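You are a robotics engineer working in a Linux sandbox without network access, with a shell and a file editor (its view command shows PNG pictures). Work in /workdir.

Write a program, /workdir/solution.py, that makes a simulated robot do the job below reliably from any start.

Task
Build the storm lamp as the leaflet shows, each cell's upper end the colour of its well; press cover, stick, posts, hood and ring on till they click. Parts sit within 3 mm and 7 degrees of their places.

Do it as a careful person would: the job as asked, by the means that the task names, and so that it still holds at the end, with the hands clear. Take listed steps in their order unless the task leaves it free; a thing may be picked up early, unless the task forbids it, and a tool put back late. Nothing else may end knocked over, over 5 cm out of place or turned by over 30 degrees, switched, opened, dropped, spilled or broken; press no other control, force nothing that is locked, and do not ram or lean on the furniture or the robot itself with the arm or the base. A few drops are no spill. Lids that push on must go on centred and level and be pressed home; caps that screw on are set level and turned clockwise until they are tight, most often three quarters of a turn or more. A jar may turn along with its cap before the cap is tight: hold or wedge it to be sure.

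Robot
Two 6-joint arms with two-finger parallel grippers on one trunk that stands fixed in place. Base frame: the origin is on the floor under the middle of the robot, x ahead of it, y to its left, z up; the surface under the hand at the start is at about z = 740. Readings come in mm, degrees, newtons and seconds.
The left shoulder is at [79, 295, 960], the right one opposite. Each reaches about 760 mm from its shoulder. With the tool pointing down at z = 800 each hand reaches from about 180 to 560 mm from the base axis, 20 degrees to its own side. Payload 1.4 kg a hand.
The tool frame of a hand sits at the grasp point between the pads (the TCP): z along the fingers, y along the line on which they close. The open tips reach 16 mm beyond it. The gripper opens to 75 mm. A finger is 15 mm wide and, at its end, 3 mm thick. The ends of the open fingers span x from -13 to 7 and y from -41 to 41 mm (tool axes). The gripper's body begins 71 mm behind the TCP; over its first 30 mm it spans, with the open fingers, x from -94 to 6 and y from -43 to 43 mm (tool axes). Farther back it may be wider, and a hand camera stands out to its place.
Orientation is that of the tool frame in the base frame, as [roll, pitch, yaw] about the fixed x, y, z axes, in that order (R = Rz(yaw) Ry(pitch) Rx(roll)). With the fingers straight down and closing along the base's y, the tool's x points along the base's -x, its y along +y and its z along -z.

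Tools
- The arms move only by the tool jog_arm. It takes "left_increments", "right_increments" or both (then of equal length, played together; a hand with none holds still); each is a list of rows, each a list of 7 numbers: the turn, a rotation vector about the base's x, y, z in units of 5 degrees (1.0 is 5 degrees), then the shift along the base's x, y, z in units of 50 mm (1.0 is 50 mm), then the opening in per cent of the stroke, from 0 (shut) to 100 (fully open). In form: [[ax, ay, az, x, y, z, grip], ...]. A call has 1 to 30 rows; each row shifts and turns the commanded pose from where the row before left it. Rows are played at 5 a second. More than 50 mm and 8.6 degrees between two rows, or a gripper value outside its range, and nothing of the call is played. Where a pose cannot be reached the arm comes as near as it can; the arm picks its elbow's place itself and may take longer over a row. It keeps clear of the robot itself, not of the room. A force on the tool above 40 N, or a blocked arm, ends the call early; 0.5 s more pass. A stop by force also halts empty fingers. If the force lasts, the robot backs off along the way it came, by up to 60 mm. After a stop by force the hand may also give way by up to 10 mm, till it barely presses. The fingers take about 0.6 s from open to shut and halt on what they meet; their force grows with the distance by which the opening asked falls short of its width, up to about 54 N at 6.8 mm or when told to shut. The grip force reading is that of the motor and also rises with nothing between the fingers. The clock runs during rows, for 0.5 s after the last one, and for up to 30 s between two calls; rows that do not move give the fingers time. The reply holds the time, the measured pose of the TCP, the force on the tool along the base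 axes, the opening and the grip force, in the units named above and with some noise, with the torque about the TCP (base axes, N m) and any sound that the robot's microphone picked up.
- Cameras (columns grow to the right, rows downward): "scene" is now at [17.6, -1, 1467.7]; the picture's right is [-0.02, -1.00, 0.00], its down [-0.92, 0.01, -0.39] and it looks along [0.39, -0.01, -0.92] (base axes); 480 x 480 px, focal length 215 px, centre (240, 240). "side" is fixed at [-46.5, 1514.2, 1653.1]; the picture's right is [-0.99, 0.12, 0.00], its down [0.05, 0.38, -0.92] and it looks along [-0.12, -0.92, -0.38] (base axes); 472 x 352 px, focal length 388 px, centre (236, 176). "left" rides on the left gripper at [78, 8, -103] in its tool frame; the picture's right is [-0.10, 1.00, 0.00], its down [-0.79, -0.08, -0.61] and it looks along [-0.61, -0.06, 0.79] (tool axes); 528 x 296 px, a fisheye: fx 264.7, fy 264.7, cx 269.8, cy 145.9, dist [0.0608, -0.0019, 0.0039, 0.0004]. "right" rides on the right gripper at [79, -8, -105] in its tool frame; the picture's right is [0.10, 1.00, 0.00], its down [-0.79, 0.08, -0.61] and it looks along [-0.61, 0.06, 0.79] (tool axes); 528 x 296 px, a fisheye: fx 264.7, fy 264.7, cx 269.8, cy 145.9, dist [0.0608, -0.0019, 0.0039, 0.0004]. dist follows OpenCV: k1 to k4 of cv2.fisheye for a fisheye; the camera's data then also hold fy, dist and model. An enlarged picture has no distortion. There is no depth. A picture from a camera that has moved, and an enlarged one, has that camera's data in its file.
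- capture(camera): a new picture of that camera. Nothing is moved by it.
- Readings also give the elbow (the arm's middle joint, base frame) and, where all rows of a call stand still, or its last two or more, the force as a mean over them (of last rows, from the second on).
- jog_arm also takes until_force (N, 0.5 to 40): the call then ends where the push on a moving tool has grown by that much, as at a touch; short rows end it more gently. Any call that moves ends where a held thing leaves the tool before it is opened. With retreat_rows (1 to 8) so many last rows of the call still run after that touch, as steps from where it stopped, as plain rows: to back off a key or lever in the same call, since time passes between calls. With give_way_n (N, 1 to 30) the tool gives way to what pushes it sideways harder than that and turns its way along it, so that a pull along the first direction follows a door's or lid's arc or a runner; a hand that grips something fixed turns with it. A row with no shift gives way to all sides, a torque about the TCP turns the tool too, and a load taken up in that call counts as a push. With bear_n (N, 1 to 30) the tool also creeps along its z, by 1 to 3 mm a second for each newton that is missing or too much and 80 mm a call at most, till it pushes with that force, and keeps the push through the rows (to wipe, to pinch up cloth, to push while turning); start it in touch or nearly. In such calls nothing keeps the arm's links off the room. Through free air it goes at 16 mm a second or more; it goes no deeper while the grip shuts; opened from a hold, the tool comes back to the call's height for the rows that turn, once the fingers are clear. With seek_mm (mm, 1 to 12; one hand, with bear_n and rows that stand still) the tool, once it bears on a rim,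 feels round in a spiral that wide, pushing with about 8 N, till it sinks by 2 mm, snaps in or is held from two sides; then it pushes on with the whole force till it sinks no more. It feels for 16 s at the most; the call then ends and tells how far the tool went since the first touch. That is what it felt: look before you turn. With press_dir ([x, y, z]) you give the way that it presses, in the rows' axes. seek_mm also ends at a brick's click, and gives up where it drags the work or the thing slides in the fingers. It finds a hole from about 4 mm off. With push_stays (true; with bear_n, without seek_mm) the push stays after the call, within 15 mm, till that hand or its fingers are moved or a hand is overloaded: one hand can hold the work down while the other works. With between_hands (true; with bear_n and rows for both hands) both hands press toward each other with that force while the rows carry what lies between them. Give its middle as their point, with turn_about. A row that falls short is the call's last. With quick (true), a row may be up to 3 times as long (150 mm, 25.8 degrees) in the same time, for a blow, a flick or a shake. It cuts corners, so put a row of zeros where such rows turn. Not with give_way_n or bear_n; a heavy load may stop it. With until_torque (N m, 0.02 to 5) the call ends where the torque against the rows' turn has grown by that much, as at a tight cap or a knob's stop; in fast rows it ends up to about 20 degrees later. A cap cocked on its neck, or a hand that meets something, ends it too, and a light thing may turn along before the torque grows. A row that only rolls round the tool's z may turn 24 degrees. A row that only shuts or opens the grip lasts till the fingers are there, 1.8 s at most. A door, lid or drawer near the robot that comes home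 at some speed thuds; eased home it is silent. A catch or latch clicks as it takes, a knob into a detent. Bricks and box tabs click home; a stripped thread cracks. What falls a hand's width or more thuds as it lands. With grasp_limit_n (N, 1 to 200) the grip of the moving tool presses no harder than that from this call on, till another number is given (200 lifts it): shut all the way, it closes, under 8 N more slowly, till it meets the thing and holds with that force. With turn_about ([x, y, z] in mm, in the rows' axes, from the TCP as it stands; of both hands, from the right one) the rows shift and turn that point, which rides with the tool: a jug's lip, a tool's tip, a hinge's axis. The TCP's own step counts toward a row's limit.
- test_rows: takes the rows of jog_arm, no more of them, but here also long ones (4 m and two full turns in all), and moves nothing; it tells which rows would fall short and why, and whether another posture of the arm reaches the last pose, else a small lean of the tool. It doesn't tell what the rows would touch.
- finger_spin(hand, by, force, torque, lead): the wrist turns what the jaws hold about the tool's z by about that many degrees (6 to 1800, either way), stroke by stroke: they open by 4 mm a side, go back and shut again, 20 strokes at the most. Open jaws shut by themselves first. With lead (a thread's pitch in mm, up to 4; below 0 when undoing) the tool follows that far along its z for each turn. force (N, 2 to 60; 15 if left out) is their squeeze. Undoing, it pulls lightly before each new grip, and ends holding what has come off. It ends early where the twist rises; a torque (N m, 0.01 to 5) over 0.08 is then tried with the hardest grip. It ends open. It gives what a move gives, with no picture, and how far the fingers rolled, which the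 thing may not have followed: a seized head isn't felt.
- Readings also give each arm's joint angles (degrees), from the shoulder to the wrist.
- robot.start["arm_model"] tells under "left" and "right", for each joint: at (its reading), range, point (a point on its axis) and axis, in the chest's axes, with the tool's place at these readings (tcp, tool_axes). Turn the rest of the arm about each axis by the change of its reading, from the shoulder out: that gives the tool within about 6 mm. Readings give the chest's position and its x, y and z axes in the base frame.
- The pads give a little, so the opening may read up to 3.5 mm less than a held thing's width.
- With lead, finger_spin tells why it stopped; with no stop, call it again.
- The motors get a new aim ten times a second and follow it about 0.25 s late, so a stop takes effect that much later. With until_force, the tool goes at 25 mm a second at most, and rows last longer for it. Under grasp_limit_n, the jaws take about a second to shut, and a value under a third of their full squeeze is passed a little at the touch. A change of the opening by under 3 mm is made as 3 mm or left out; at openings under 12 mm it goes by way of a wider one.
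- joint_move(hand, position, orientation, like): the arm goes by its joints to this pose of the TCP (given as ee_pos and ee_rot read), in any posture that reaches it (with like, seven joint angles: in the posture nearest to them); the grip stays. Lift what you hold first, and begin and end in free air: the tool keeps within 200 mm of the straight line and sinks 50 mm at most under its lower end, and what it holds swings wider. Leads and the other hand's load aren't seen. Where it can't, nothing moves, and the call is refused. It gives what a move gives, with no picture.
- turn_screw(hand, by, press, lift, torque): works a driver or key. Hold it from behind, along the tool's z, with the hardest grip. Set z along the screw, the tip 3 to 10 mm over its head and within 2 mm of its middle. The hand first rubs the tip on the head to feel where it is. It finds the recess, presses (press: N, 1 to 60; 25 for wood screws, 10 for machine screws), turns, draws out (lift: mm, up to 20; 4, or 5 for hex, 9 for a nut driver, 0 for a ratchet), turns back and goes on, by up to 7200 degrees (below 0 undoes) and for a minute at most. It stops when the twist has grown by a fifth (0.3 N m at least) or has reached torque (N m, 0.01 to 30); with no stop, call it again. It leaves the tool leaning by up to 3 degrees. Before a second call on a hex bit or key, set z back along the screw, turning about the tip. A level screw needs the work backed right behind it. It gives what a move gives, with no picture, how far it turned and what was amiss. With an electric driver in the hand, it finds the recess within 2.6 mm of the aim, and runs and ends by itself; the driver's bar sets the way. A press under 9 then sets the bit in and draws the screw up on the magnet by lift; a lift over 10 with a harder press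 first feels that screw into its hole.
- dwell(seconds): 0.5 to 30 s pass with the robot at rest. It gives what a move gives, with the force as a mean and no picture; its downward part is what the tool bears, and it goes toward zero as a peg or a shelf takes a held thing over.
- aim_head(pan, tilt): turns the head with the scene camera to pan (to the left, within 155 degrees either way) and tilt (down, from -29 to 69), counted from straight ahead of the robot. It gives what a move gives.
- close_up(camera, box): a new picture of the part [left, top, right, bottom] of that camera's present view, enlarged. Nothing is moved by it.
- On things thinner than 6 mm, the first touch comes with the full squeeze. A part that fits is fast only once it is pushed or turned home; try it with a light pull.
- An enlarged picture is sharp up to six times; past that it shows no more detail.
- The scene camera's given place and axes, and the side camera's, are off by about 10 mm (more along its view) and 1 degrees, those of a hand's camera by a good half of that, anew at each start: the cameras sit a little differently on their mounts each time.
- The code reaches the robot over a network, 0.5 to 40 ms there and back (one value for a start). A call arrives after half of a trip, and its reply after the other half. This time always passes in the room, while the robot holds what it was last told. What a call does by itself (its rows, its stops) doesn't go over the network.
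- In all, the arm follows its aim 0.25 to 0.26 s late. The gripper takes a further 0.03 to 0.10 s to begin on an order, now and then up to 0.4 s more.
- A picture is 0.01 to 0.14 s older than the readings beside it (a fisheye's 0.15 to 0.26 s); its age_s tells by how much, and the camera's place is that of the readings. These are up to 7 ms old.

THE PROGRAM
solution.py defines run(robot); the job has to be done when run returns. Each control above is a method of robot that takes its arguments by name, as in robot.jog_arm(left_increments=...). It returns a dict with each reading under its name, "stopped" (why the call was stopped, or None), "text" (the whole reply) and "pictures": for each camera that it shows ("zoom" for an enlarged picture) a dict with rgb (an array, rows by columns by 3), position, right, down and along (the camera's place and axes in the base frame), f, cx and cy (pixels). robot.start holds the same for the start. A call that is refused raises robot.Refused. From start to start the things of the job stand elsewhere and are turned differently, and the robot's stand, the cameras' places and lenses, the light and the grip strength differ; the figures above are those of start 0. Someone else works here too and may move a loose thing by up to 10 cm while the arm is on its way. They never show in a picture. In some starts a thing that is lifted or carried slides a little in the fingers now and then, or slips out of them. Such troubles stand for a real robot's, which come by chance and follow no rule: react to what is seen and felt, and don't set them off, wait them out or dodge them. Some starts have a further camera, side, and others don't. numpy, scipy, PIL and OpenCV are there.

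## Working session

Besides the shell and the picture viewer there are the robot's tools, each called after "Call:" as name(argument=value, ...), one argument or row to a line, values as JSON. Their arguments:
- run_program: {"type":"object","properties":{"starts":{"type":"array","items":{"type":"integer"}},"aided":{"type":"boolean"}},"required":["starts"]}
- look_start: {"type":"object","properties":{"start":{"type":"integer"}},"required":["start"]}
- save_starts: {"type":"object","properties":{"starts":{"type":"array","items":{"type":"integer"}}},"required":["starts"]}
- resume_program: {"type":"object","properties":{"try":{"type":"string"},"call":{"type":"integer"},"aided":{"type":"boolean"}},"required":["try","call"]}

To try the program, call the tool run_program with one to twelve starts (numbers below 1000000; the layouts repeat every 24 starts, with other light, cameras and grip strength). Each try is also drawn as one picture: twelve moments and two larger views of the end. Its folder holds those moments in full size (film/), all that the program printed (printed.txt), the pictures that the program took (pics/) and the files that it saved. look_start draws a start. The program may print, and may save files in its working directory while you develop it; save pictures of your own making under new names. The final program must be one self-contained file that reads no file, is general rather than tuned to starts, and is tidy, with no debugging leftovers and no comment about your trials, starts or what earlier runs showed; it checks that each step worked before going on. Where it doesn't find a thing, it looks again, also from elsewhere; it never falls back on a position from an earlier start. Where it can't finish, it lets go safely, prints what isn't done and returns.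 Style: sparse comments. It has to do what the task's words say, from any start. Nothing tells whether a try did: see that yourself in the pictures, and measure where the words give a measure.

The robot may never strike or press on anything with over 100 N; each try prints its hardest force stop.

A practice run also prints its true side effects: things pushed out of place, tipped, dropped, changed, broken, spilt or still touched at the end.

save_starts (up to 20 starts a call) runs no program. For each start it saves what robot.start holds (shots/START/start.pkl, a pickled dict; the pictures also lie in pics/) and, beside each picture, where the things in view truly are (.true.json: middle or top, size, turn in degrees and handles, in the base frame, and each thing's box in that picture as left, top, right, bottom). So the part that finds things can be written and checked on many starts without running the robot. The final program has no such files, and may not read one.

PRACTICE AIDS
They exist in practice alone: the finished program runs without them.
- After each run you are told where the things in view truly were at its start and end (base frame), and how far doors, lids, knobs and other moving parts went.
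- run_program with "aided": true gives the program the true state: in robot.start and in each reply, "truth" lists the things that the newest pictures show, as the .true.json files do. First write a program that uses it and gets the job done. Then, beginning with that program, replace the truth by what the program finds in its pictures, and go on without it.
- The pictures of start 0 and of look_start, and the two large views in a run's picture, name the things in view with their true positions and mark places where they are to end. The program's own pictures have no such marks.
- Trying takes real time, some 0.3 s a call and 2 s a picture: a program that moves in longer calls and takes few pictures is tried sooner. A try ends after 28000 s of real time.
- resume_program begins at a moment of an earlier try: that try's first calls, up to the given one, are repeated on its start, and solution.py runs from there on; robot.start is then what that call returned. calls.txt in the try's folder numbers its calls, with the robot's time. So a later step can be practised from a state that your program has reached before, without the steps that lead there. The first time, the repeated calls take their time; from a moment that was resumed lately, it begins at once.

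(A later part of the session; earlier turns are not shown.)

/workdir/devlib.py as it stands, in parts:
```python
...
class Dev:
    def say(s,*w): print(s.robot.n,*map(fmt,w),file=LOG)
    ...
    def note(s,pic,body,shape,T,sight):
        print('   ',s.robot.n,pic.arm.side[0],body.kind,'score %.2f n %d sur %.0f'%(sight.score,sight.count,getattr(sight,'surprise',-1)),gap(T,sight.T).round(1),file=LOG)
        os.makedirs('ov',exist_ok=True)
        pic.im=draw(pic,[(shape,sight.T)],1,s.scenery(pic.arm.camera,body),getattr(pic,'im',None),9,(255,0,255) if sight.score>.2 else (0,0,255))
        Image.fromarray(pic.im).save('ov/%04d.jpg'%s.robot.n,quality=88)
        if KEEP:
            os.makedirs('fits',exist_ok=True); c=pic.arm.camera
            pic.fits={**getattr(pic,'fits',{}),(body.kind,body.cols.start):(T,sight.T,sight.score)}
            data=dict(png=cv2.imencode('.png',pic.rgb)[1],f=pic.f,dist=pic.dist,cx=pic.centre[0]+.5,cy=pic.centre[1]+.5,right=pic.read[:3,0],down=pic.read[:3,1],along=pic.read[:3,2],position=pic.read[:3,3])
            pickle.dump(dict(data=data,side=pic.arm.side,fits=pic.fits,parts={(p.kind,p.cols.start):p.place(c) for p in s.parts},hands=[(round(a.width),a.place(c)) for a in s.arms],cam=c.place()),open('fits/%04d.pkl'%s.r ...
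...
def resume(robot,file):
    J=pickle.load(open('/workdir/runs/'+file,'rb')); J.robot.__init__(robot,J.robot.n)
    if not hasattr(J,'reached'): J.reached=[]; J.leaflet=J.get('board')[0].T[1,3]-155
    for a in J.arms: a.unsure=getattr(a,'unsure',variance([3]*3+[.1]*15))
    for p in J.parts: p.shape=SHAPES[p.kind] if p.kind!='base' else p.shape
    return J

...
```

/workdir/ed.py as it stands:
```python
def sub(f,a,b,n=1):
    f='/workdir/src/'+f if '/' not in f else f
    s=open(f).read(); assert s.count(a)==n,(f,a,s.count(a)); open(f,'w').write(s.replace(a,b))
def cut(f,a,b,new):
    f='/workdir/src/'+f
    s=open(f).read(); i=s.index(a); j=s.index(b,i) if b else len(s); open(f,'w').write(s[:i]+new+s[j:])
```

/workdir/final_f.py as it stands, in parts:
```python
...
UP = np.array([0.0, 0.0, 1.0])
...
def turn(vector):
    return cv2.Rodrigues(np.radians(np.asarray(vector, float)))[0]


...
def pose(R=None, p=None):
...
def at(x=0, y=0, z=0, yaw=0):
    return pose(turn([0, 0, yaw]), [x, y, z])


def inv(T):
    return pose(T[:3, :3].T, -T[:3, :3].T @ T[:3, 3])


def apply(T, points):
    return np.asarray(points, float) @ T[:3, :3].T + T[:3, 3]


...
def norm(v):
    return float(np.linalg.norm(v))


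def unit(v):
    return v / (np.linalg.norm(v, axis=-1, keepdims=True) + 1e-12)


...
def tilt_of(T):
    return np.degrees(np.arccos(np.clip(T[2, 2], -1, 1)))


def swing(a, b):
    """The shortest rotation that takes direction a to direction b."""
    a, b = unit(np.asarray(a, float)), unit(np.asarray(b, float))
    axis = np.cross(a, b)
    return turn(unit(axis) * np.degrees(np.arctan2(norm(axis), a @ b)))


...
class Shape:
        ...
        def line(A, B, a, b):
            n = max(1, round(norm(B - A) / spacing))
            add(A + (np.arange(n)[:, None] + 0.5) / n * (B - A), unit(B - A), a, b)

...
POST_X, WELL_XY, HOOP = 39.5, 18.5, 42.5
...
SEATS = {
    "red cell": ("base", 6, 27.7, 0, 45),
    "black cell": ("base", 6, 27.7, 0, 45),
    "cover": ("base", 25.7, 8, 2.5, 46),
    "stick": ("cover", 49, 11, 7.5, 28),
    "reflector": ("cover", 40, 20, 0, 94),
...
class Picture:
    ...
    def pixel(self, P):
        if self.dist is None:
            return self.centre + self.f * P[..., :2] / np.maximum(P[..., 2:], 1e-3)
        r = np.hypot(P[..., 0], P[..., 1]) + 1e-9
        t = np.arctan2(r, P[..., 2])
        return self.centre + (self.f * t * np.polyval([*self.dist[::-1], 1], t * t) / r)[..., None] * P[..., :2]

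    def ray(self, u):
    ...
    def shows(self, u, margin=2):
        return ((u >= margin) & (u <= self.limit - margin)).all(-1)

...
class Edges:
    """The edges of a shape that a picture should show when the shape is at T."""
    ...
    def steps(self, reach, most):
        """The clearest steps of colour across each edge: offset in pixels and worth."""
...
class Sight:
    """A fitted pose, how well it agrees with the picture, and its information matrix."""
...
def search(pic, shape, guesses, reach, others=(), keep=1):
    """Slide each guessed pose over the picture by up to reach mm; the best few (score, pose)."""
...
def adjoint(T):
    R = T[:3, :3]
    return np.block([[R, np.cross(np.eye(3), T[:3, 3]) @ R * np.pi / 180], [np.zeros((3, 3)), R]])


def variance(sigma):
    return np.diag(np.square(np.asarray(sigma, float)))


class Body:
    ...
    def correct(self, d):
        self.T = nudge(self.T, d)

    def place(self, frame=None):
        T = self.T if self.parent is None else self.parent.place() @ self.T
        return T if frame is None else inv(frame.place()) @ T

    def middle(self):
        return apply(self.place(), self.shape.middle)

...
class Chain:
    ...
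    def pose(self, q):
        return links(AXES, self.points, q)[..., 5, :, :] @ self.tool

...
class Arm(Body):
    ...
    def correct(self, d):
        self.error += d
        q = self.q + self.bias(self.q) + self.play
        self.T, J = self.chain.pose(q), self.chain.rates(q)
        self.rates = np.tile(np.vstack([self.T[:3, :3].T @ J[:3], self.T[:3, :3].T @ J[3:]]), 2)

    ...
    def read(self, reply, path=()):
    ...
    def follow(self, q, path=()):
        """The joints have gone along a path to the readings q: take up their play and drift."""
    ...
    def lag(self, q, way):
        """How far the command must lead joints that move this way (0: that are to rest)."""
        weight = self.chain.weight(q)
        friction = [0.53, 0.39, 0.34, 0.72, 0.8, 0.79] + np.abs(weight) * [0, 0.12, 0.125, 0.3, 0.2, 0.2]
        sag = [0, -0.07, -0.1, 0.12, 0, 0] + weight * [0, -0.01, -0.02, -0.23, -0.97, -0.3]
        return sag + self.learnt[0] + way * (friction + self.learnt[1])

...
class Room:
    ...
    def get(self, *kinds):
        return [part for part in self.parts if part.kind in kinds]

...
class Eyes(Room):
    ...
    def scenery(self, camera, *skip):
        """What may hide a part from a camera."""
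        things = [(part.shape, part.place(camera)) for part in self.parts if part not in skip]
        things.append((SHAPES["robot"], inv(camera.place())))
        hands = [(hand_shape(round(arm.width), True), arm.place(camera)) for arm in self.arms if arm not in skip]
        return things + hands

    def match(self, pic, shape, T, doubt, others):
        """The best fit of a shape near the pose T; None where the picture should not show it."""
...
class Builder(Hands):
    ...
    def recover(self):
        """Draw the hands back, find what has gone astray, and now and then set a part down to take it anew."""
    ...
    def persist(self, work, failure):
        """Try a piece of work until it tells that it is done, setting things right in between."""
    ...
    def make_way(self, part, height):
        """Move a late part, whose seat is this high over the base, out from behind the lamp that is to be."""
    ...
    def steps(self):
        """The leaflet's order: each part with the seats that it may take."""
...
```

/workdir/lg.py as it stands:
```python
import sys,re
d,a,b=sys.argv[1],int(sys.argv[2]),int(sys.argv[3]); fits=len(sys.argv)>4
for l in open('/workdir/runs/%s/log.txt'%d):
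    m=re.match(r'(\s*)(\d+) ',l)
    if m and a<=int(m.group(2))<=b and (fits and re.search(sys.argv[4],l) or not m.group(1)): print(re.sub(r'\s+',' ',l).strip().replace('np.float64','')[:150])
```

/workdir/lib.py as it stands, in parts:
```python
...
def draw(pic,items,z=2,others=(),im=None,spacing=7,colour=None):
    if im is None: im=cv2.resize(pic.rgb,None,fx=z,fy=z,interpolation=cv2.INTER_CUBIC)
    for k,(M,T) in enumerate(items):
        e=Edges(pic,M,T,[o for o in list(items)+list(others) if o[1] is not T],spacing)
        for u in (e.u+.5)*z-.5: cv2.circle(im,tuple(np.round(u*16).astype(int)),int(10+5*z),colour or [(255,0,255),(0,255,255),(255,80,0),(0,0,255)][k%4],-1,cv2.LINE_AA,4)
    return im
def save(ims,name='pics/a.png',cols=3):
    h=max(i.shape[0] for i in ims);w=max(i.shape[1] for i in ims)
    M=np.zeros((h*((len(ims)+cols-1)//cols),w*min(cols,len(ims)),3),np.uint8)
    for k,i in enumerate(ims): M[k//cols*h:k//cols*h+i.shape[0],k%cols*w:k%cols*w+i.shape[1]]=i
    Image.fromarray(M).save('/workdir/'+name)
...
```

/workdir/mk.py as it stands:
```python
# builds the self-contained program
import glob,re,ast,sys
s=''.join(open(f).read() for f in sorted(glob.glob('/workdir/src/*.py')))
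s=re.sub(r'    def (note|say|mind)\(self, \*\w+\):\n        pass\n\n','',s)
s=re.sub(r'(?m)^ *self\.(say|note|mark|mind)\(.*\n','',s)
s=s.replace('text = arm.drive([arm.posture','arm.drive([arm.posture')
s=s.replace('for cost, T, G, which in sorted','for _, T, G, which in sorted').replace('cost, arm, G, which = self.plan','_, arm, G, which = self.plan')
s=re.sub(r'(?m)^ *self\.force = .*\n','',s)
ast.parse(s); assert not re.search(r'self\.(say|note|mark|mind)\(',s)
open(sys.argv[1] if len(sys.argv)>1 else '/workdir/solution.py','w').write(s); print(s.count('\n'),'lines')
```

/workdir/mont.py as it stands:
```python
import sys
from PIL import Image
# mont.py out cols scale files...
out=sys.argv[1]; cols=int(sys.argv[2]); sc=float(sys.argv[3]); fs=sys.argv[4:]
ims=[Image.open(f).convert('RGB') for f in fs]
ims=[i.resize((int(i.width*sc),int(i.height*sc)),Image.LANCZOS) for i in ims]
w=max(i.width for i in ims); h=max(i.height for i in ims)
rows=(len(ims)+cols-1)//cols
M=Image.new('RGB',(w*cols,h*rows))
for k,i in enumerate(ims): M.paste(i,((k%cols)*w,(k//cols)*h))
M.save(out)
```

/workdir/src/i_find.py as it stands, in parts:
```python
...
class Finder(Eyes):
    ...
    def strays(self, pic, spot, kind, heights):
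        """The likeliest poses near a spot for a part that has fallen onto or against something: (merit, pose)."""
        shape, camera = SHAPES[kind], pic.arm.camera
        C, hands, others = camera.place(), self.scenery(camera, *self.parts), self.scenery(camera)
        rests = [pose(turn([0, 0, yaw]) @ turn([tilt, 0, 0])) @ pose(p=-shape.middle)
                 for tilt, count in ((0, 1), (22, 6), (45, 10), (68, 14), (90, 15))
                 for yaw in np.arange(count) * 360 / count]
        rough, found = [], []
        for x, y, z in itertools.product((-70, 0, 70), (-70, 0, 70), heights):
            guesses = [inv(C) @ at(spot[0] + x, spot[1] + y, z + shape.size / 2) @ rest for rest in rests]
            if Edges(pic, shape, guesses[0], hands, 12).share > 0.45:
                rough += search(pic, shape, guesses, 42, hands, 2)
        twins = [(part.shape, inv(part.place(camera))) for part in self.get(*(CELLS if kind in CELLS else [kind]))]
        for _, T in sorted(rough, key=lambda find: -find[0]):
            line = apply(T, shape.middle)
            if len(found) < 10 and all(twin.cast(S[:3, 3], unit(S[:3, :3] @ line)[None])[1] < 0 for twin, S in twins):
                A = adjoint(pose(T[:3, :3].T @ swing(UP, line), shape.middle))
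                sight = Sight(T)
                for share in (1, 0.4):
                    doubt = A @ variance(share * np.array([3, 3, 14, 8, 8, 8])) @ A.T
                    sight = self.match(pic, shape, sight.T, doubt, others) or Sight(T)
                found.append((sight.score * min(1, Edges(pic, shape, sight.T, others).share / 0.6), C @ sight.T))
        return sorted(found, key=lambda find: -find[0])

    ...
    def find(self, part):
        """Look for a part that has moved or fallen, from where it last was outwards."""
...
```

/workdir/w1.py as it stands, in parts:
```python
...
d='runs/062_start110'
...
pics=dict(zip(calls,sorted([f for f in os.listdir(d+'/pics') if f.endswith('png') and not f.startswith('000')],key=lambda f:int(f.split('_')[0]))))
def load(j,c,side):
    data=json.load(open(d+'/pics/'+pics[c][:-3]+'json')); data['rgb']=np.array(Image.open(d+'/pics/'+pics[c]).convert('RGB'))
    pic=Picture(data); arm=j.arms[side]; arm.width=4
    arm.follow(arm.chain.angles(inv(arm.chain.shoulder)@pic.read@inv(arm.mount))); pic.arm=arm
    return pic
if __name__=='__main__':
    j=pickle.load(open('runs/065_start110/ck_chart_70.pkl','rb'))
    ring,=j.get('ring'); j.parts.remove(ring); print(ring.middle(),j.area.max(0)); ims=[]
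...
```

```bash
cd /workdir && python - <<'E'
from ed import *
sub('src/i_find.py','''        rests = [pose(turn([0, 0, yaw]) @ turn([tilt, 0, 0])) @ pose(p=-shape.middle)
                 for tilt, count in ((0, 1), (22, 6), (45, 10), (68, 14), (90, 15))
                 for yaw in np.arange(count) * 360 / count]
''','''        leans = [(0, 0, 1), (22, 0, 6), (45, 0, 10), (68, 0, 14), (90, 0, 15)]
        if kind == "ring":
            leans = [(68, 0, 15), (90, -14, 18), (90, 14, 18), (108, 0, 15)]
        rests = [pose(turn([0, 0, yaw]) @ turn([tilt, 0, 0]) @ turn([0, 0, roll])) @ pose(p=-shape.middle)
                 for tilt, roll, count in leans for yaw in np.arange(count) * 360 / count]
''')
sub('src/i_find.py','''            if Edges(pic, shape, guesses[0], hands, 12).share > 0.45:
''','''            # Seen edge-on, the ring would match any dark line.
            guesses = [T for T in guesses if kind != "ring" or abs(T[:3, 1] @ unit(T[:3, 3])) > 0.4]
            if guesses and Edges(pic, shape, guesses[0], hands, 12).share > 0.45:
''')
E
cat > w4.py <<'E'
import sys,glob
mode=sys.argv[1]
if mode=='old':
    g=glob.glob; glob.glob=lambda p:g(p.replace('/src/','/src_bak14/'))
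from w1 import *
j=pickle.load(open('runs/065_start110/ck_chart_70.pkl','rb'))
ring,=j.get('ring'); j.parts.remove(ring); true=np.array([600,-49.5,750.]); R=[]
for c in calls:
    data=json.load(open(d+'/pics/'+pics[c][:-3]+'json'))
    if not 89<=c<=547 or 'zoom' not in pics[c]: continue
    side=int(data['age_s']>.2)
    j.arms[1-side].follow(np.array([(-10 if side else 10)*-1,0,-8,-20,0,0.]))
    pic=load(j,c,side); C=pic.arm.camera.place(); ray=C[:3,:3]@pic.ray(pic.limit/2)
    spot=(C[:3,3]+ray*(760-C[2,3])/ray[2])[:2]
    inview=np.abs(spot-true[:2]).max()<110 and pic.shows(pic.pixel(apply(inv(C),true)),30)
    finds=j.strays(pic,spot,'ring',np.arange(745,800,40))
    m,T=finds[0] if finds else (0,at())
    ok=norm(apply(T,ring.shape.middle)-true)<12 and T[0,2]>.9
    R.append((c,inview,ok,m))
R=np.array(R)
print(mode,'in view',int(R[:,1].sum()),'found',int(R[:,2].sum()),'false>.27',int(((R[:,2]==0)&(R[:,3]>.27)).sum()),'of',len(R),'worst',np.sort(R[R[:,2]==0,3])[-6:])
print([(int(c),int(ok),round(m,2)) for c,v,ok,m in R if v])
E
export OMP_NUM_THREADS=1; (python w4.py old > w4_old.txt 2>&1 & sleep 3; python w4.py new > w4_new.txt 2>&1; wait); cat w4_old.txt w4_new.txt | sed 's/np.float64//g'
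```

```text
old in view 36 found 7 false>.27 74 of 123 worst [0.45 0.46 0.47 0.49 0.49 0.58]
[(89, 0, (0.33)), (92, 1, (0.41)), (97, 0, (0.31)), (102, 0, (0.32)), (107, 0, (0.32)), (112, 0, (0.33)), (117, 1, (0.4)), (122, 0, (0.32)), (125, 0, (0.3)), (130, 1, (0.38)), (135, 0, (0.35)), (145, 0, (0.34)), (150, 0, (0.32)), (236, 0, (0.3)), (241, 1, (0.42)), (246, 0, (0.28)), (249, 0, (0.41)), (254, 0, (0.32)), (259, 0, (0.29)), (264, 1, (0.51)), (276, 0, (0.33)), (353, 0, (0.35)), (358, 0, (0.37)), (363, 0, (0.49)), (374, 0, (0.28)), (454, 1, (0.44)), (459, 1, (0.41)), (464, 0, (0.33)), (482, 0, (0.2)), (519, 0, (0.33)), (522, 0, (0.29)), (527, 0, (0.38)), (532, 0, (0.47)), (537, 0, (0.28)), (542, 0, (0.31)), (547, 0, (0.3))]
new in view 36 found 21 false>.27 21 of 123 worst [0.36 0.36 0.38 0.38 0.42 0.49]
[(89, 0, (0.34)), (92, 1, (0.42)), (97, 1, (0.4)), (102, 0, (0.27)), (107, 1, (0.33)), (112, 0, (0.34)), (117, 1, (0.4)), (122, 0, (0.36)), (125, 0, (0.32)), (130, 1, (0.39)), (135, 0, (0.35)), (145, 1, (0.43)), (150, 1, (0.34)), (236, 1, (0.36)), (241, 0, (0.32)), (246, 1, (0.33)), (249, 0, (0.23)), (254, 1, (0.41)), (259, 1, (0.38)), (264, 1, (0.51)), (276, 1, (0.38)), (353, 1, (0.36)), (358, 0, (0.34)), (363, 0, (0.23)), (374, 0, (0.29)), (454, 1, (0.44)), (459, 1, (0.41)), (464, 0, (0.29)), (482, 0, (0.2)), (519, 0, (0.33)), (522, 1, (0.42)), (527, 1, (0.35)), (532, 0, (0.22)), (537, 1, (0.3)), (542, 1, (0.42)), (547, 1, (0.34))]
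```

```bash
cd /workdir && grep -n "HOOP" src/*.py | head -5; python - <<'E'
from ed import *
sub('src/i_find.py','''        rough, found = [], []
        for x, y, z in itertools.product((-70, 0, 70), (-70, 0, 70), heights):
''','''
        def settle(T):
            A = adjoint(pose(T[:3, :3].T @ swing(UP, apply(T, shape.middle)), shape.middle))
            sight = Sight(T)
            for share in (1, 0.4):
                doubt = A @ variance(share * np.array([3, 3, 14, 8, 8, 8])) @ A.T
                sight = self.match(pic, shape, sight.T, doubt, others) or Sight(T)
            return sight.score * min(1, Edges(pic, shape, sight.T, others).share / 0.6), C @ sight.T

        rough, found = [], []
        for x, y, z in itertools.product((-70, 0, 70), (-70, 0, 70), heights):
''')
sub('src/i_find.py','''                A = adjoint(pose(T[:3, :3].T @ swing(UP, line), shape.middle))
                sight = Sight(T)
                for share in (1, 0.4):
                    doubt = A @ variance(share * np.array([3, 3, 14, 8, 8, 8])) @ A.T
                    sight = self.match(pic, shape, sight.T, doubt, others) or Sight(T)
                found.append((sight.score * min(1, Edges(pic, shape, sight.T, others).share / 0.6), C @ sight.T))
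''','''                found.append(settle(T))
        if kind == "ring" and found:
            hoop = inv(C) @ max(found, key=lambda find: find[0])[1] @ at(z=HOOP)
            turned = [hoop @ pose(turn([0, angle, 0])) @ at(z=-HOOP) for angle in range(30, 331, 15)]
            found += [settle(T) for _, T in sorted((search(pic, shape, [T], 2, hands)[0] for T in turned),
                                                   key=lambda find: -find[0])[:6]]
''')
E
export OMP_NUM_THREADS=1; time python w4.py new | sed 's/np.float64//g'
```

```text
src/c_parts.py:5:POST_X, WELL_XY, HOOP = 39.5, 18.5, 42.5
src/c_parts.py:95:                  hoop=(HOOP, 18.85, 2.9)),
src/j_job.py:31:                 [lifted(pose(turn([0, tilt, 0])), HOOP) @ lifted(grasp(kind, yaw, lean), -HOOP) for yaw in (90, 270)])
new in view 36 found 29 false>.27 28 of 123 worst [0.47 0.47 0.47 0.48 0.48 0.5 ]
[(89, 1, (0.42)), (92, 1, (0.42)), (97, 1, (0.4)), (102, 1, (0.37)), (107, 1, (0.33)), (112, 1, (0.42)), (117, 1, (0.4)), (122, 1, (0.44)), (125, 1, (0.42)), (130, 1, (0.39)), (135, 0, (0.46)), (145, 1, (0.43)), (150, 1, (0.34)), (236, 1, (0.37)), (241, 1, (0.43)), (246, 1, (0.33)), (249, 0, (0.28)), (254, 1, (0.41)), (259, 1, (0.38)), (264, 1, (0.51)), (276, 1, (0.38)), (353, 1, (0.37)), (358, 1, (0.43)), (363, 0, (0.26)), (374, 0, (0.4)), (454, 1, (0.44)), (459, 1, (0.41)), (464, 0, (0.35)), (482, 0, (0.25)), (519, 0, (0.34)), (522, 1, (0.33)), (527, 1, (0.35)), (532, 0, (0.25)), (537, 0, (0.21)), (542, 1, (0.42)), (547, 1, (0.27))]
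real	8m44.721s
user	8m18.671s
sys	0m0.758s
```

```bash
cd /workdir && cat > w5.py <<'E'
import sys
from w1 import *
j=pickle.load(open('runs/065_start110/ck_chart_70.pkl','rb'))
ring,=j.get('ring'); j.parts.remove(ring); true=np.array([600,-49.5,750.]); R=[]; ims=[]; half=int(sys.argv[1])
for k,c in enumerate(calls):
    data=json.load(open(d+'/pics/'+pics[c][:-3]+'json'))
    if not 89<=c<=547 or 'zoom' not in pics[c] or k%2!=half: continue
    side=int(data['age_s']>.2)
    j.arms[1-side].follow(np.array([(-10 if side else 10)*-1,0,-8,-20,0,0.]))
    pic=load(j,c,side); C=pic.arm.camera.place(); ray=C[:3,:3]@pic.ray(pic.limit/2)
    spot=(C[:3,3]+ray*(760-C[2,3])/ray[2])[:2]
    inview=np.abs(spot-true[:2]).max()<110 and pic.shows(pic.pixel(apply(inv(C),true)),30)
    finds=j.strays(pic,spot,'ring',np.arange(745,800,40))
    m,T=finds[0] if finds else (0,at())
    ok=norm(apply(T,ring.shape.middle)-true)<12 and T[0,2]>.9
    R.append((c,inview,ok,m))
    if not ok and m>.3:
        D=inv(C)@T; e=Edges(pic,ring.shape,D,j.scenery(pic.arm.camera))
        print(c,'%.2f'%m,apply(T,ring.shape.middle).round(),round(tilt_of(T)),'face %.2f share %.2f n %d'%(abs(D[:3,1]@unit(D[:3,3])),e.share,len(e.u)))
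        ims.append(cv2.resize(draw(pic,[(ring.shape,D)],1,j.scenery(pic.arm.camera)),(250,250)))
R=np.array(R); print('in view',int(R[:,1].sum()),'found',int(R[:,2].sum()),'false>.27',int(((R[:,2]==0)&(R[:,3]>.27)).sum()))
if ims: save(ims,'m%d.png'%(half+1),5)
E
export OMP_NUM_THREADS=1; (python w5.py 0 > w5_0.txt 2>&1 & sleep 3; python w5.py 1 > w5_1.txt 2>&1; wait); cat w5_0.txt w5_1.txt; python mont.py m.png 1 1 m1.png m2.png
```

```text
155 0.43 [500. 212. 786.] 88 face 0.01 share 0.69 n 82
178 0.45 [ 565. -127.  768.] 96 face 0.01 share 0.65 n 70
203 0.30 [ 440. -368.  773.] 90 face 0.97 share 0.57 n 67
210 0.48 [ 498. -522.  800.] 76 face 0.00 share 0.87 n 75
281 0.32 [522.  60. 816.] 79 face 0.01 share 0.79 n 104
317 0.43 [705. 410. 767.] 76 face 0.00 share 0.84 n 108
325 0.42 [554. 462. 776.] 83 face 0.01 share 0.58 n 80
389 0.34 [ 669. -263.  719.] 102 face 0.00 share 0.93 n 99
425 0.31 [523. 397. 747.] 48 face 0.06 share 0.82 n 37
443 0.35 [497. 314. 802.] 107 face 0.01 share 0.40 n 52
in view 16 found 16 false>.27 12
140 0.32 [561. -27. 800.] 77 face 0.43 share 0.60 n 56
206 0.32 [ 453. -360.  771.] 92 face 0.91 share 0.58 n 92
310 0.37 [629. 450. 701.] 51 face 0.00 share 0.85 n 56
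383 0.56 [677. -61. 727.] 104 face 0.01 share 0.60 n 46
392 0.32 [528. -93. 807.] 91 face 0.03 share 0.96 n 52
440 0.36 [511. 381. 822.] 45 face 0.01 share 0.89 n 174
464 0.37 [590.  -8. 770.] 98 face 0.14 share 0.66 n 87
510 0.36 [ 527. -613.  823.] 76 face 0.01 share 0.93 n 54
in view 20 found 18 false>.27 12
```

View /workdir/m.png

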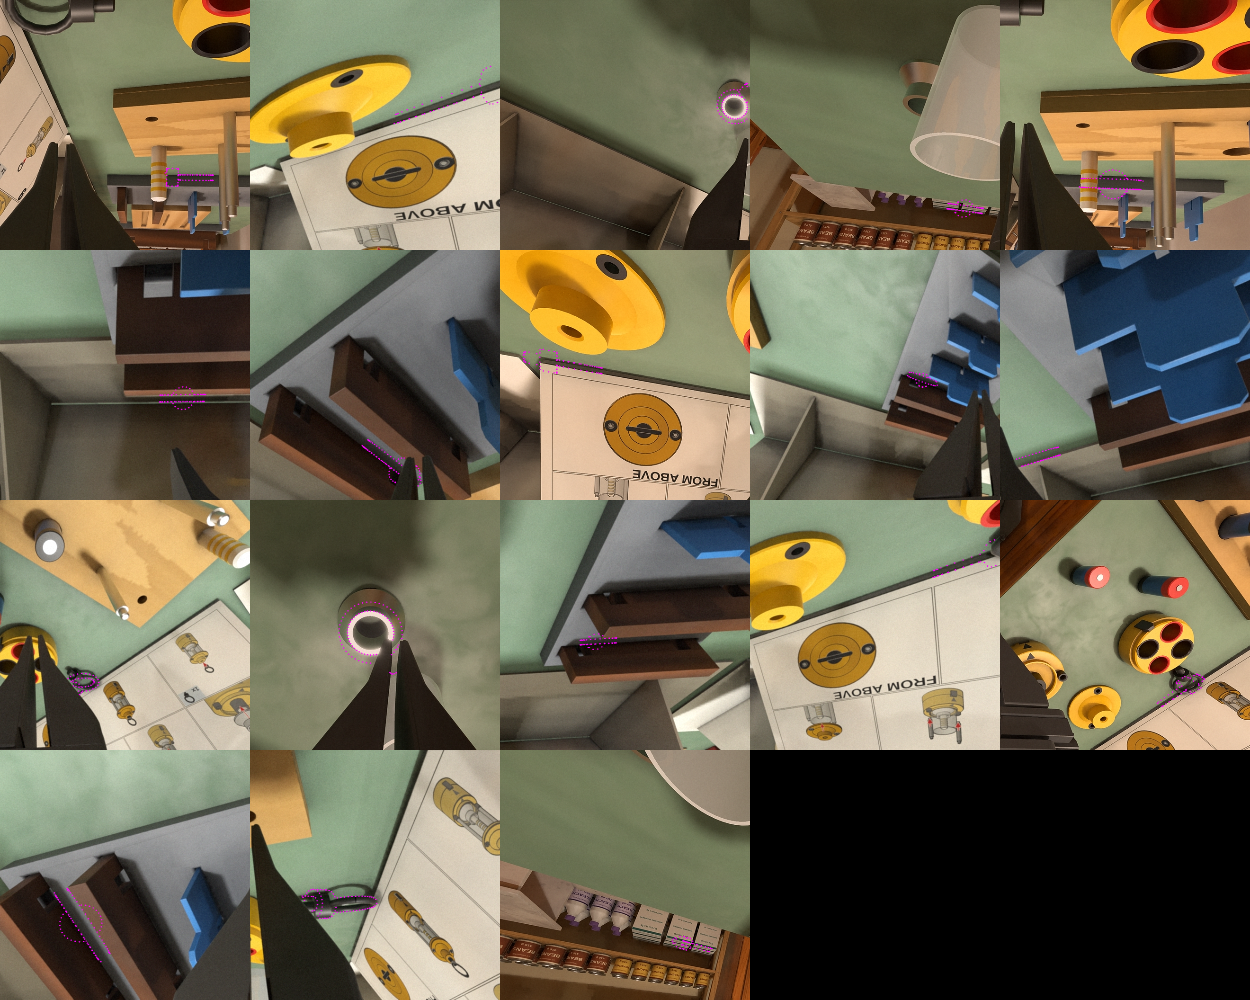

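```bash
cd /workdir && python - <<'E'
from ed import *
sub('src/i_find.py','''        def settle(T):
''','''        def edge_on(T):
            """Seen like this, the ring would match any dark line."""
            return kind == "ring" and abs(T[:3, 1] @ unit(T[:3, 3])) < 0.35

        def settle(T):
''')
sub('src/i_find.py','''            return sight.score * min(1, Edges(pic, shape, sight.T, others).share / 0.6), C @ sight.T
''','''            share = 0 if edge_on(sight.T) else Edges(pic, shape, sight.T, others).share
            return sight.score * min(1, share / 0.6), C @ sight.T
''')
sub('src/i_find.py','''            # Seen edge-on, the ring would match any dark line.
            guesses = [T for T in guesses if kind != "ring" or abs(T[:3, 1] @ unit(T[:3, 3])) > 0.4]
''','''            guesses = [T for T in guesses if not edge_on(T)]
''')
E
sed -n '/def strays/,/def admit/p' src/i_find.py
export OMP_NUM_THREADS=1; (python w5.py 0 > w5_0.txt 2>&1 & sleep 3; python w5.py 1 > w5_1.txt 2>&1; wait); cat w5_0.txt w5_1.txt
```

```text
    def strays(self, pic, spot, kind, heights):
        """The likeliest poses near a spot for a part that has fallen onto or against something: (merit, pose)."""
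        shape, camera = SHAPES[kind], pic.arm.camera
        C, hands, others = camera.place(), self.scenery(camera, *self.parts), self.scenery(camera)
        leans = [(0, 0, 1), (22, 0, 6), (45, 0, 10), (68, 0, 14), (90, 0, 15)]
        if kind == "ring":
            leans = [(68, 0, 15), (90, -14, 18), (90, 14, 18), (108, 0, 15)]
        rests = [pose(turn([0, 0, yaw]) @ turn([tilt, 0, 0]) @ turn([0, 0, roll])) @ pose(p=-shape.middle)
                 for tilt, roll, count in leans for yaw in np.arange(count) * 360 / count]

        def edge_on(T):
            """Seen like this, the ring would match any dark line."""
            return kind == "ring" and abs(T[:3, 1] @ unit(T[:3, 3])) < 0.35

        def settle(T):
            A = adjoint(pose(T[:3, :3].T @ swing(UP, apply(T, shape.middle)), shape.middle))
            sight = Sight(T)
            for share in (1, 0.4):
                doubt = A @ variance(share * np.array([3, 3, 14, 8, 8, 8])) @ A.T
                sight = self.match(pic, shape, sight.T, doubt, others) or Sight(T)
            share = 0 if edge_on(sight.T) else Edges(pic, shape, sight.T, others).share
            return sight.score * min(1, share / 0.6), C @ sight.T

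        rough, found = [], []
        for x, y, z in itertools.product((-70, 0, 70), (-70, 0, 70), heights):
            guesses = [inv(C) @ at(spot[0] + x, spot[1] + y, z + shape.size / 2) @ rest for rest in rests]
            guesses = [T for T in guesses if not edge_on(T)]
            if guesses and Edges(pic, shape, guesses[0], hands, 12).share > 0.45:
                rough += search(pic, shape, guesses, 42, hands, 2)
        twins = [(part.shape, inv(part.place(camera))) for part in self.get(*(CELLS if kind in CELLS else [kind]))]
        for _, T in sorted(rough, key=lambda find: -find[0]):
            line = apply(T, shape.middle)
            if len(found) < 10 and all(twin.cast(S[:3, 3], unit(S[:3, :3] @ line)[None])[1] < 0 for twin, S in twins):
                found.append(settle(T))
        if kind == "ring" and found:
            hoop = inv(C) @ max(found, key=lambda find: find[0])[1] @ at(z=HOOP)
            turned = [hoop @ pose(turn([0, angle, 0])) @ at(z=-HOOP) for angle in range(30, 331, 15)]
            found += [settle(T) for _, T in sorted((search(pic, shape, [T], 2, hands)[0] for T in turned),
                                                   key=lambda find: -find[0])[:6]]
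        return sorted(found, key=lambda find: -find[0])

    def admit(self, pic, kind, merit, sight, T):
203 0.31 [ 440. -367.  774.] 91 face 0.96 share 0.55 n 66
413 0.38 [611. -32. 751.] 101 face 0.61 share 0.96 n 97
in view 16 found 14 false>.27 3
206 0.31 [ 453. -360.  771.] 92 face 0.91 share 0.58 n 92
in view 20 found 17 false>.27 4
```

```bash
cd /workdir; sed -n '/^class Arm/,/def follow/p' src/f_arm.py; sed -n '/def learn/,/def allowed/p' src/f_arm.py | head -60
```

```text
class Arm(Body):
    """The true tool frame of one arm, and the driving of it against its friction."""

    def __init__(self, world, robot, side):
        self.robot, self.side, self.chain = robot, side, Chain(robot.start, side)
        stand = Body(world, "stand", None, nudge(self.chain.shoulder, [4, 0, -1, 0, -0.8, 0]), (7, 4, 3, 0.3, 0.3, 0.5))
        super().__init__(world, "hand", stand, np.eye(4), (1, 0.4, 0.4, 1.8, 2, 2) + (DRIFT,) * 6)
        self.error = np.array([0, 0, 0.5] + [0.0] * 9)
        self.q, self.play, self.learnt = None, np.zeros(6), np.zeros((2, 6))
        self.unsure = variance([1] * 3 + [0.1] * 15)
        self.read(robot.start)
        self.command, self.opening, self.snaps = self.read_pose, STROKE, 0
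        self.load, self.span = None, 0
        self.mount = inv(self.read_pose) @ Picture(robot.start["pictures"][side]).read
        self.camera = Body(world, "camera", self, self.mount, (3.5, 3.5, 7, 0.6, 0.6, 0.6))

    def correct(self, d):
        self.error += d
        q = self.q + self.bias(self.q) + self.play
        self.T, J = self.chain.pose(q), self.chain.rates(q)
        self.rates = np.tile(np.vstack([self.T[:3, :3].T @ J[:3], self.T[:3, :3].T @ J[3:]]), 2)

    def bias(self, q):
        return self.error[:6] + self.error[6:] + FLEX * self.chain.weight(q)

    def read(self, reply, path=()):
        side, chain = self.side, self.chain
        self.read_pose = pose(Rotation.from_euler("xyz", reply[side + "_ee_rot"], degrees=True).as_matrix(),
                              reply[side + "_ee_pos"])
        self.width = reply[side + "_width"]
        self.force = np.array(reply.get(side + "_mean force", reply[side + "_contact_force"]))
        q = (np.array(reply[side + "_joint angles"])[JOINTS] - SQUARE) * chain.signs
        q += np.linalg.pinv(chain.rates(q)[:3]) @ (self.read_pose - chain.shoulder @ chain.pose(q))[:3, 3]
        self.follow(q, path)

    def follow(self, q, path=()):
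    def learn(self, short, way):
        """Correct the commanded pose, the sag and the friction by how far the joints have fallen short."""
        if np.abs(short[:3]).max() > 4 and norm(self.force) < 7:
            self.command = self.chain.shoulder @ self.chain.pose(self.q + self.lag(self.q, 0))
            return
        H = np.hstack([np.linalg.pinv(self.chain.rates(self.q)), np.eye(6), np.diag(way)])[way != 0]
        P = self.unsure + variance([0.12] * 3 + [0.005] * 3 + [0.02] * 6 + [0.005] * 6)
        gain = P @ H.T @ np.linalg.inv(H @ P @ H.T + 0.04 * np.eye(len(H)))
        d, self.unsure = gain @ short[way != 0].clip(-0.7, 0.7), P - gain @ H @ P
        self.command = pose(turn(-d[3:6]) @ self.command[:3, :3], self.command[:3, 3] - d[:3])
        self.learnt = self.learnt * [[0.99], [1]] + d[6:].reshape(2, 6)

    def relax(self):
        self.drive([self.q] * 2, learn=False)

    def straight(self, T, pace=6):
        """The path of a straight move of the tool to T, at pace mm a row."""
        here = self.place()
        d = gap(here, T)
        n = int(max(norm(d[:3]) / pace, norm(d[3:]) / 4)) + 2
        path = self.posture(np.array([nudge(here, d * (k + 1) / n) for k in range(n)]))
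        if self.chain.slack(path).min() < min(1, self.chain.slack(self.q) - 0.5):
            raise Trouble("out of the %s arm's reach" % self.side)
        return path

    def move(self, T, pace=6, **options):
        return self.drive(self.straight(T, pace), **options)

    def trim(self, T, point, slack, tries=5):
        """Bring a point of the tool onto its place at T by the fewest joints; slack per axis in mm and degrees."""
        for attempt in range(tries + 1):
            here = self.place()
            miss = np.r_[apply(T, point) - apply(here, point), turn_of(T[:3, :3] @ here[:3, :3].T)] / slack
            if norm(miss) < 1 or attempt == tries:
                return attempt
            J, options = self.chain.rates(self.q, point) / np.array(slack)[:, None], []
            for use in itertools.product((0, 1), repeat=6):
                A = J * use
                d = np.linalg.solve(A.T @ A + 0.02 * np.eye(6), A.T @ miss)
                if any(use) and (np.abs(d) > 0.07).sum() == sum(use):
                    options.append((norm(miss - A @ d) ** 2 + ((A * SCATTER) ** 2).sum(), d))
            if not options:
                return attempt
            d = min(options, key=lambda option: option[0])[1]
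            d += (self.play + np.sign(d) * PLAY) * (d != 0)
            self.drive([self.q + d / 2, self.q + d])

    def grip(self, opening, force=200):
        self.opening = min(opening, STROKE)
        self.jog([[0] * 6 + [self.opening / STROKE * 100]] * (7 if opening == 0 else 4), grasp_limit_n=force)
```

```bash
cd /workdir && cat > solution.py <<'E'
import sys; sys.path.insert(0,'/workdir')
from devlib import *
def run(robot):
    j=resume(robot,'065_start110/ck_chart_70.pkl'); j.robot.n=86
    for a in j.arms:
        a.read(robot.start); a.command=a.chain.shoulder@a.chain.pose(a.q+a.lag(a.q,0)); a.opening=max(4,a.width); a.correct(np.zeros(12))
    ring,=j.get('ring'); j.astray=[ring]; j.attempt=1; j.recover(); j.say('RECOVERED',ring.middle()); print('recovered',j.robot.n)
    j.todo=j.steps()
    j.persist(lambda:j.make_way(ring,SEATS['cover'][1]+SEATS['hood'][1]+SEATS['ring'][1]),'ring'); print('moved',j.robot.n,ring.middle())
E
```

```text
(no output)
```

Call:
resume_program(
  try="062_start110",
  call=86,
  aided=true,
)

```text
start 110: the program ran to its end; ended at 288 s after 40 calls; force stops 0; side effects: none; picture: runs/066_start110/film.png
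truly, at the start (base frame, mm): lamp base middle [489.0, -60.0, 757.0], turned -90.0 degrees; lamp cell middle [327.0, -82.0, 765.0], turned -88.0 degrees; lamp cell middle [407.0, -18.0, 765.0], turned -154.0 degrees; lamp cell middle [343.0, 76.0, 770.0], turned 97.0 degrees; lamp cell middle [407.0, 84.0, 770.0], turned 97.0 degrees; reflector middle [451.0, -371.0, 753.0], turned -169.0 degrees; clear globe middle [575.0, -335.0, 784.0], turned -87.0 degrees; cell cover middle [386.0, -227.0, 770.0], turned -123.0 degrees; light stick middle [531.0, 181.0, 781.0], turned -83.0 degrees; guard post middle [466.0, 173.0, 798.0], turned -83.0 degrees; guard post middle [477.0, 93.0, 798.0], turned -83.0 degrees; lamp hood middle [540.0, -195.0, 756.0], turned -40.0 degrees; carrying ring middle [582.0, -48.0, 748.0], turned 88.0 degrees; cross divider middle [360.0, 435.0, 782.0], turned -90.0 degrees; cross divider middle [412.0, 435.0, 782.0], turned -90.0 degrees; cross divider middle [464.0, 435.0, 782.0], turned -90.0 degrees
truly, at the end (base frame, mm): lamp base middle [489.0, -60.0, 757.0], turned -90.0 degrees; lamp cell middle [327.0, -82.0, 765.0], turned -88.0 degrees; lamp cell middle [407.0, -18.0, 765.0], turned -154.0 degrees; lamp cell middle [343.0, 76.0, 770.0], turned 97.0 degrees; lamp cell middle [407.0, 84.0, 770.0], turned 97.0 degrees; reflector middle [451.0, -371.0, 753.0], turned -169.0 degrees; clear globe middle [575.0, -335.0, 784.0], turned -87.0 degrees; cell cover middle [386.0, -227.0, 770.0], turned -123.0 degrees; light stick middle [531.0, 181.0, 781.0], turned -83.0 degrees; guard post middle [466.0, 173.0, 798.0], turned -83.0 degrees; guard post middle [477.0, 93.0, 798.0], turned -83.0 degrees; lamp hood middle [540.0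, -195.0, 756.0], turned -40.0 degrees; carrying ring middle [390.0, -113.0, 748.0], turned 166.0 degrees; lamp parts board middle [437.0, 129.0, 749.0], turned -83.0 degrees; cross divider middle [360.0, 435.0, 782.0], turned -90.0 degrees; cross divider middle [412.0, 435.0, 782.0], turned -90.0 degrees
recovered 98
moved 126 [ 392.26 -114.45  748.72]
```

```bash
cd /workdir && cp final_f.py solution.py; d=$(ls runs | tail -1); python lg.py $d 80 400 . | head -60
```

```text
87 view 136 1.65
90 find ring [582.9 -50.2] 0.25 [595.5 -73. 754.2] 100.60 0.44 [569.4 -45. 749.2] 90.03
90 view 148 1.26
93 r ring score 0.43 n 265 sur 0 [ 1.4 -0.2 -0.2 0.3 -0.1 0.4]
93 pin ring 1 [569.3 -43.8 749.3] 90.31
95 view 112 1.57
98 l ring score 0.35 n 235 sur 2 [-3.4 3.1 3.4 -0.3 -0.2 -0.6]
98 pin ring 2 [570.7 -45.1 750.1] 90.19
98 RECOVERED [601.4 -46.7 750. ]
98 relay ring inf 5.49 [ 387.2 -144.3 754.2]
104 r ring score 0.36 n 328 sur 1 [-1.8 1.7 -0.6 -0. -0.2 -0.2]
107 r ring score 0.34 n 315 sur 2 [ 0.5 0.9 0.3 -0.3 -0. -0.3]
110 r ring score 0.31 n 284 sur 2 [ 0.6 0.1 -1.5 0.1 -0.7 -0.1]
112 width 18.60
114 r ring score 0.31 n 225 sur 13 [ 0.1 0.1 1.7 -3.3 0.2 -4.2]
116 TRUTH carrying ring [503.0, -156.0, 795.0] 97
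117 TRUTH carrying ring [390.0, -114.0, 785.0] 100
118 r ring score 0.28 n 226 sur 0 [ 0.1 -0.1 0.3 -0.2 -0.1 -0.2]
126 r ring score 0.39 n 301 sur 7 [ 3. -0.3 0. 0.1 -0.7 -7.5]
```

```bash
cd /workdir && python mk.py && python mk.py final_g.py && python lint.py solution.py; rm -rf src_bak15; cp -r src src_bak15
cat > chk.py <<'E'
# chk.py run start:x,y ... -> m1.png (cells before the cover), m2.png (globe / hood steps)
import sys,os,json,numpy as np,cv2
from PIL import Image
def crop(d,p,P,r):
    j=json.load(open(d+p[:-3]+'json')); im=np.array(Image.open(d+p).convert('RGB'))
    v=np.array(P)-j['position']; z=v@j['along']
    if z<60 or 'zoom' not in p: return None
    u,w=j['cx']+j['f']*(v@j['right'])/z,j['cy']+j['f']*(v@j['down'])/z; h=j['f']*r/z
    if not(.5*h<u<im.shape[1]-.5*h and .5*h<w<im.shape[0]-.5*h): return None
    c=cv2.warpAffine(im,np.array([[100/h,0,100-u*100/h],[0,100/h,100-w*100/h]]),(200,200),flags=cv2.INTER_AREA)
    return c[::-1,::-1] if j['down'][2]>0 else c
A,B=[],[]
for a in sys.argv[2:]:
    s,xy=a.split(':'); x,y=map(float,xy.split(',')); d='runs/%s_start%s/pics/'%(sys.argv[1],s)
    pics=sorted([f for f in os.listdir(d) if f.endswith('png')],key=lambda f:int(f.split('_')[0]))
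    blue=[]
    for p in pics:
        c=crop(d,p,(x,y,785),62)
        blue.append(0 if c is None else ((c[...,2].astype(int)-c[...,0]>25)&(c[...,2]>c[...,1].astype(int)+12))[40:160,40:160].sum())
    last=max(i for i,b in enumerate(blue) if b>500)
    sel=[i for i in range(last-14,last+1) if blue[i]>300]
    row=[crop(d,pics[i],(x,y,785),62) for i in (sel[0],sel[len(sel)//3])]
    row=np.hstack(row).copy(); cv2.putText(row,s,(3,18),0,.7,(255,255,255),2); A.append(row)
    cs=[c for c in (crop(d,p,(x,y,850),85) for p in pics[last:]) if c is not None]
    row=np.hstack([cs[int(f*(len(cs)-1))] for f in (.33,.38,.43,.48,.72,.78,.84)]).copy(); cv2.putText(row,s,(3,18),0,.7,(255,255,255),2); B.append(row)
A+=[A[0]*0]*(-len(A)%3)
Image.fromarray(np.vstack([np.hstack(A[i:i+3]) for i in range(0,len(A),3)])).resize((1500,250*len(A)//3)).save('m1.png')
Image.fromarray(np.vstack(B)).save('m2.png')
E
python chk.py 062 114:292,17 115:448,-58 116:412,-39 117:320,-5 121:300,-7; cp m2.png m3.png
python chk.py 062 110:485,-62 111:367,-66 112:381,-113 113:538,-41 114:292,17 115:448,-58 116:412,-39 117:320,-5 118:378,6 119:531,-53 120:274,4 121:300,-7
```

```text
2376 lines
2376 lines
unused def run 2368
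unused const _
long []
blank runs [] trailing []
```

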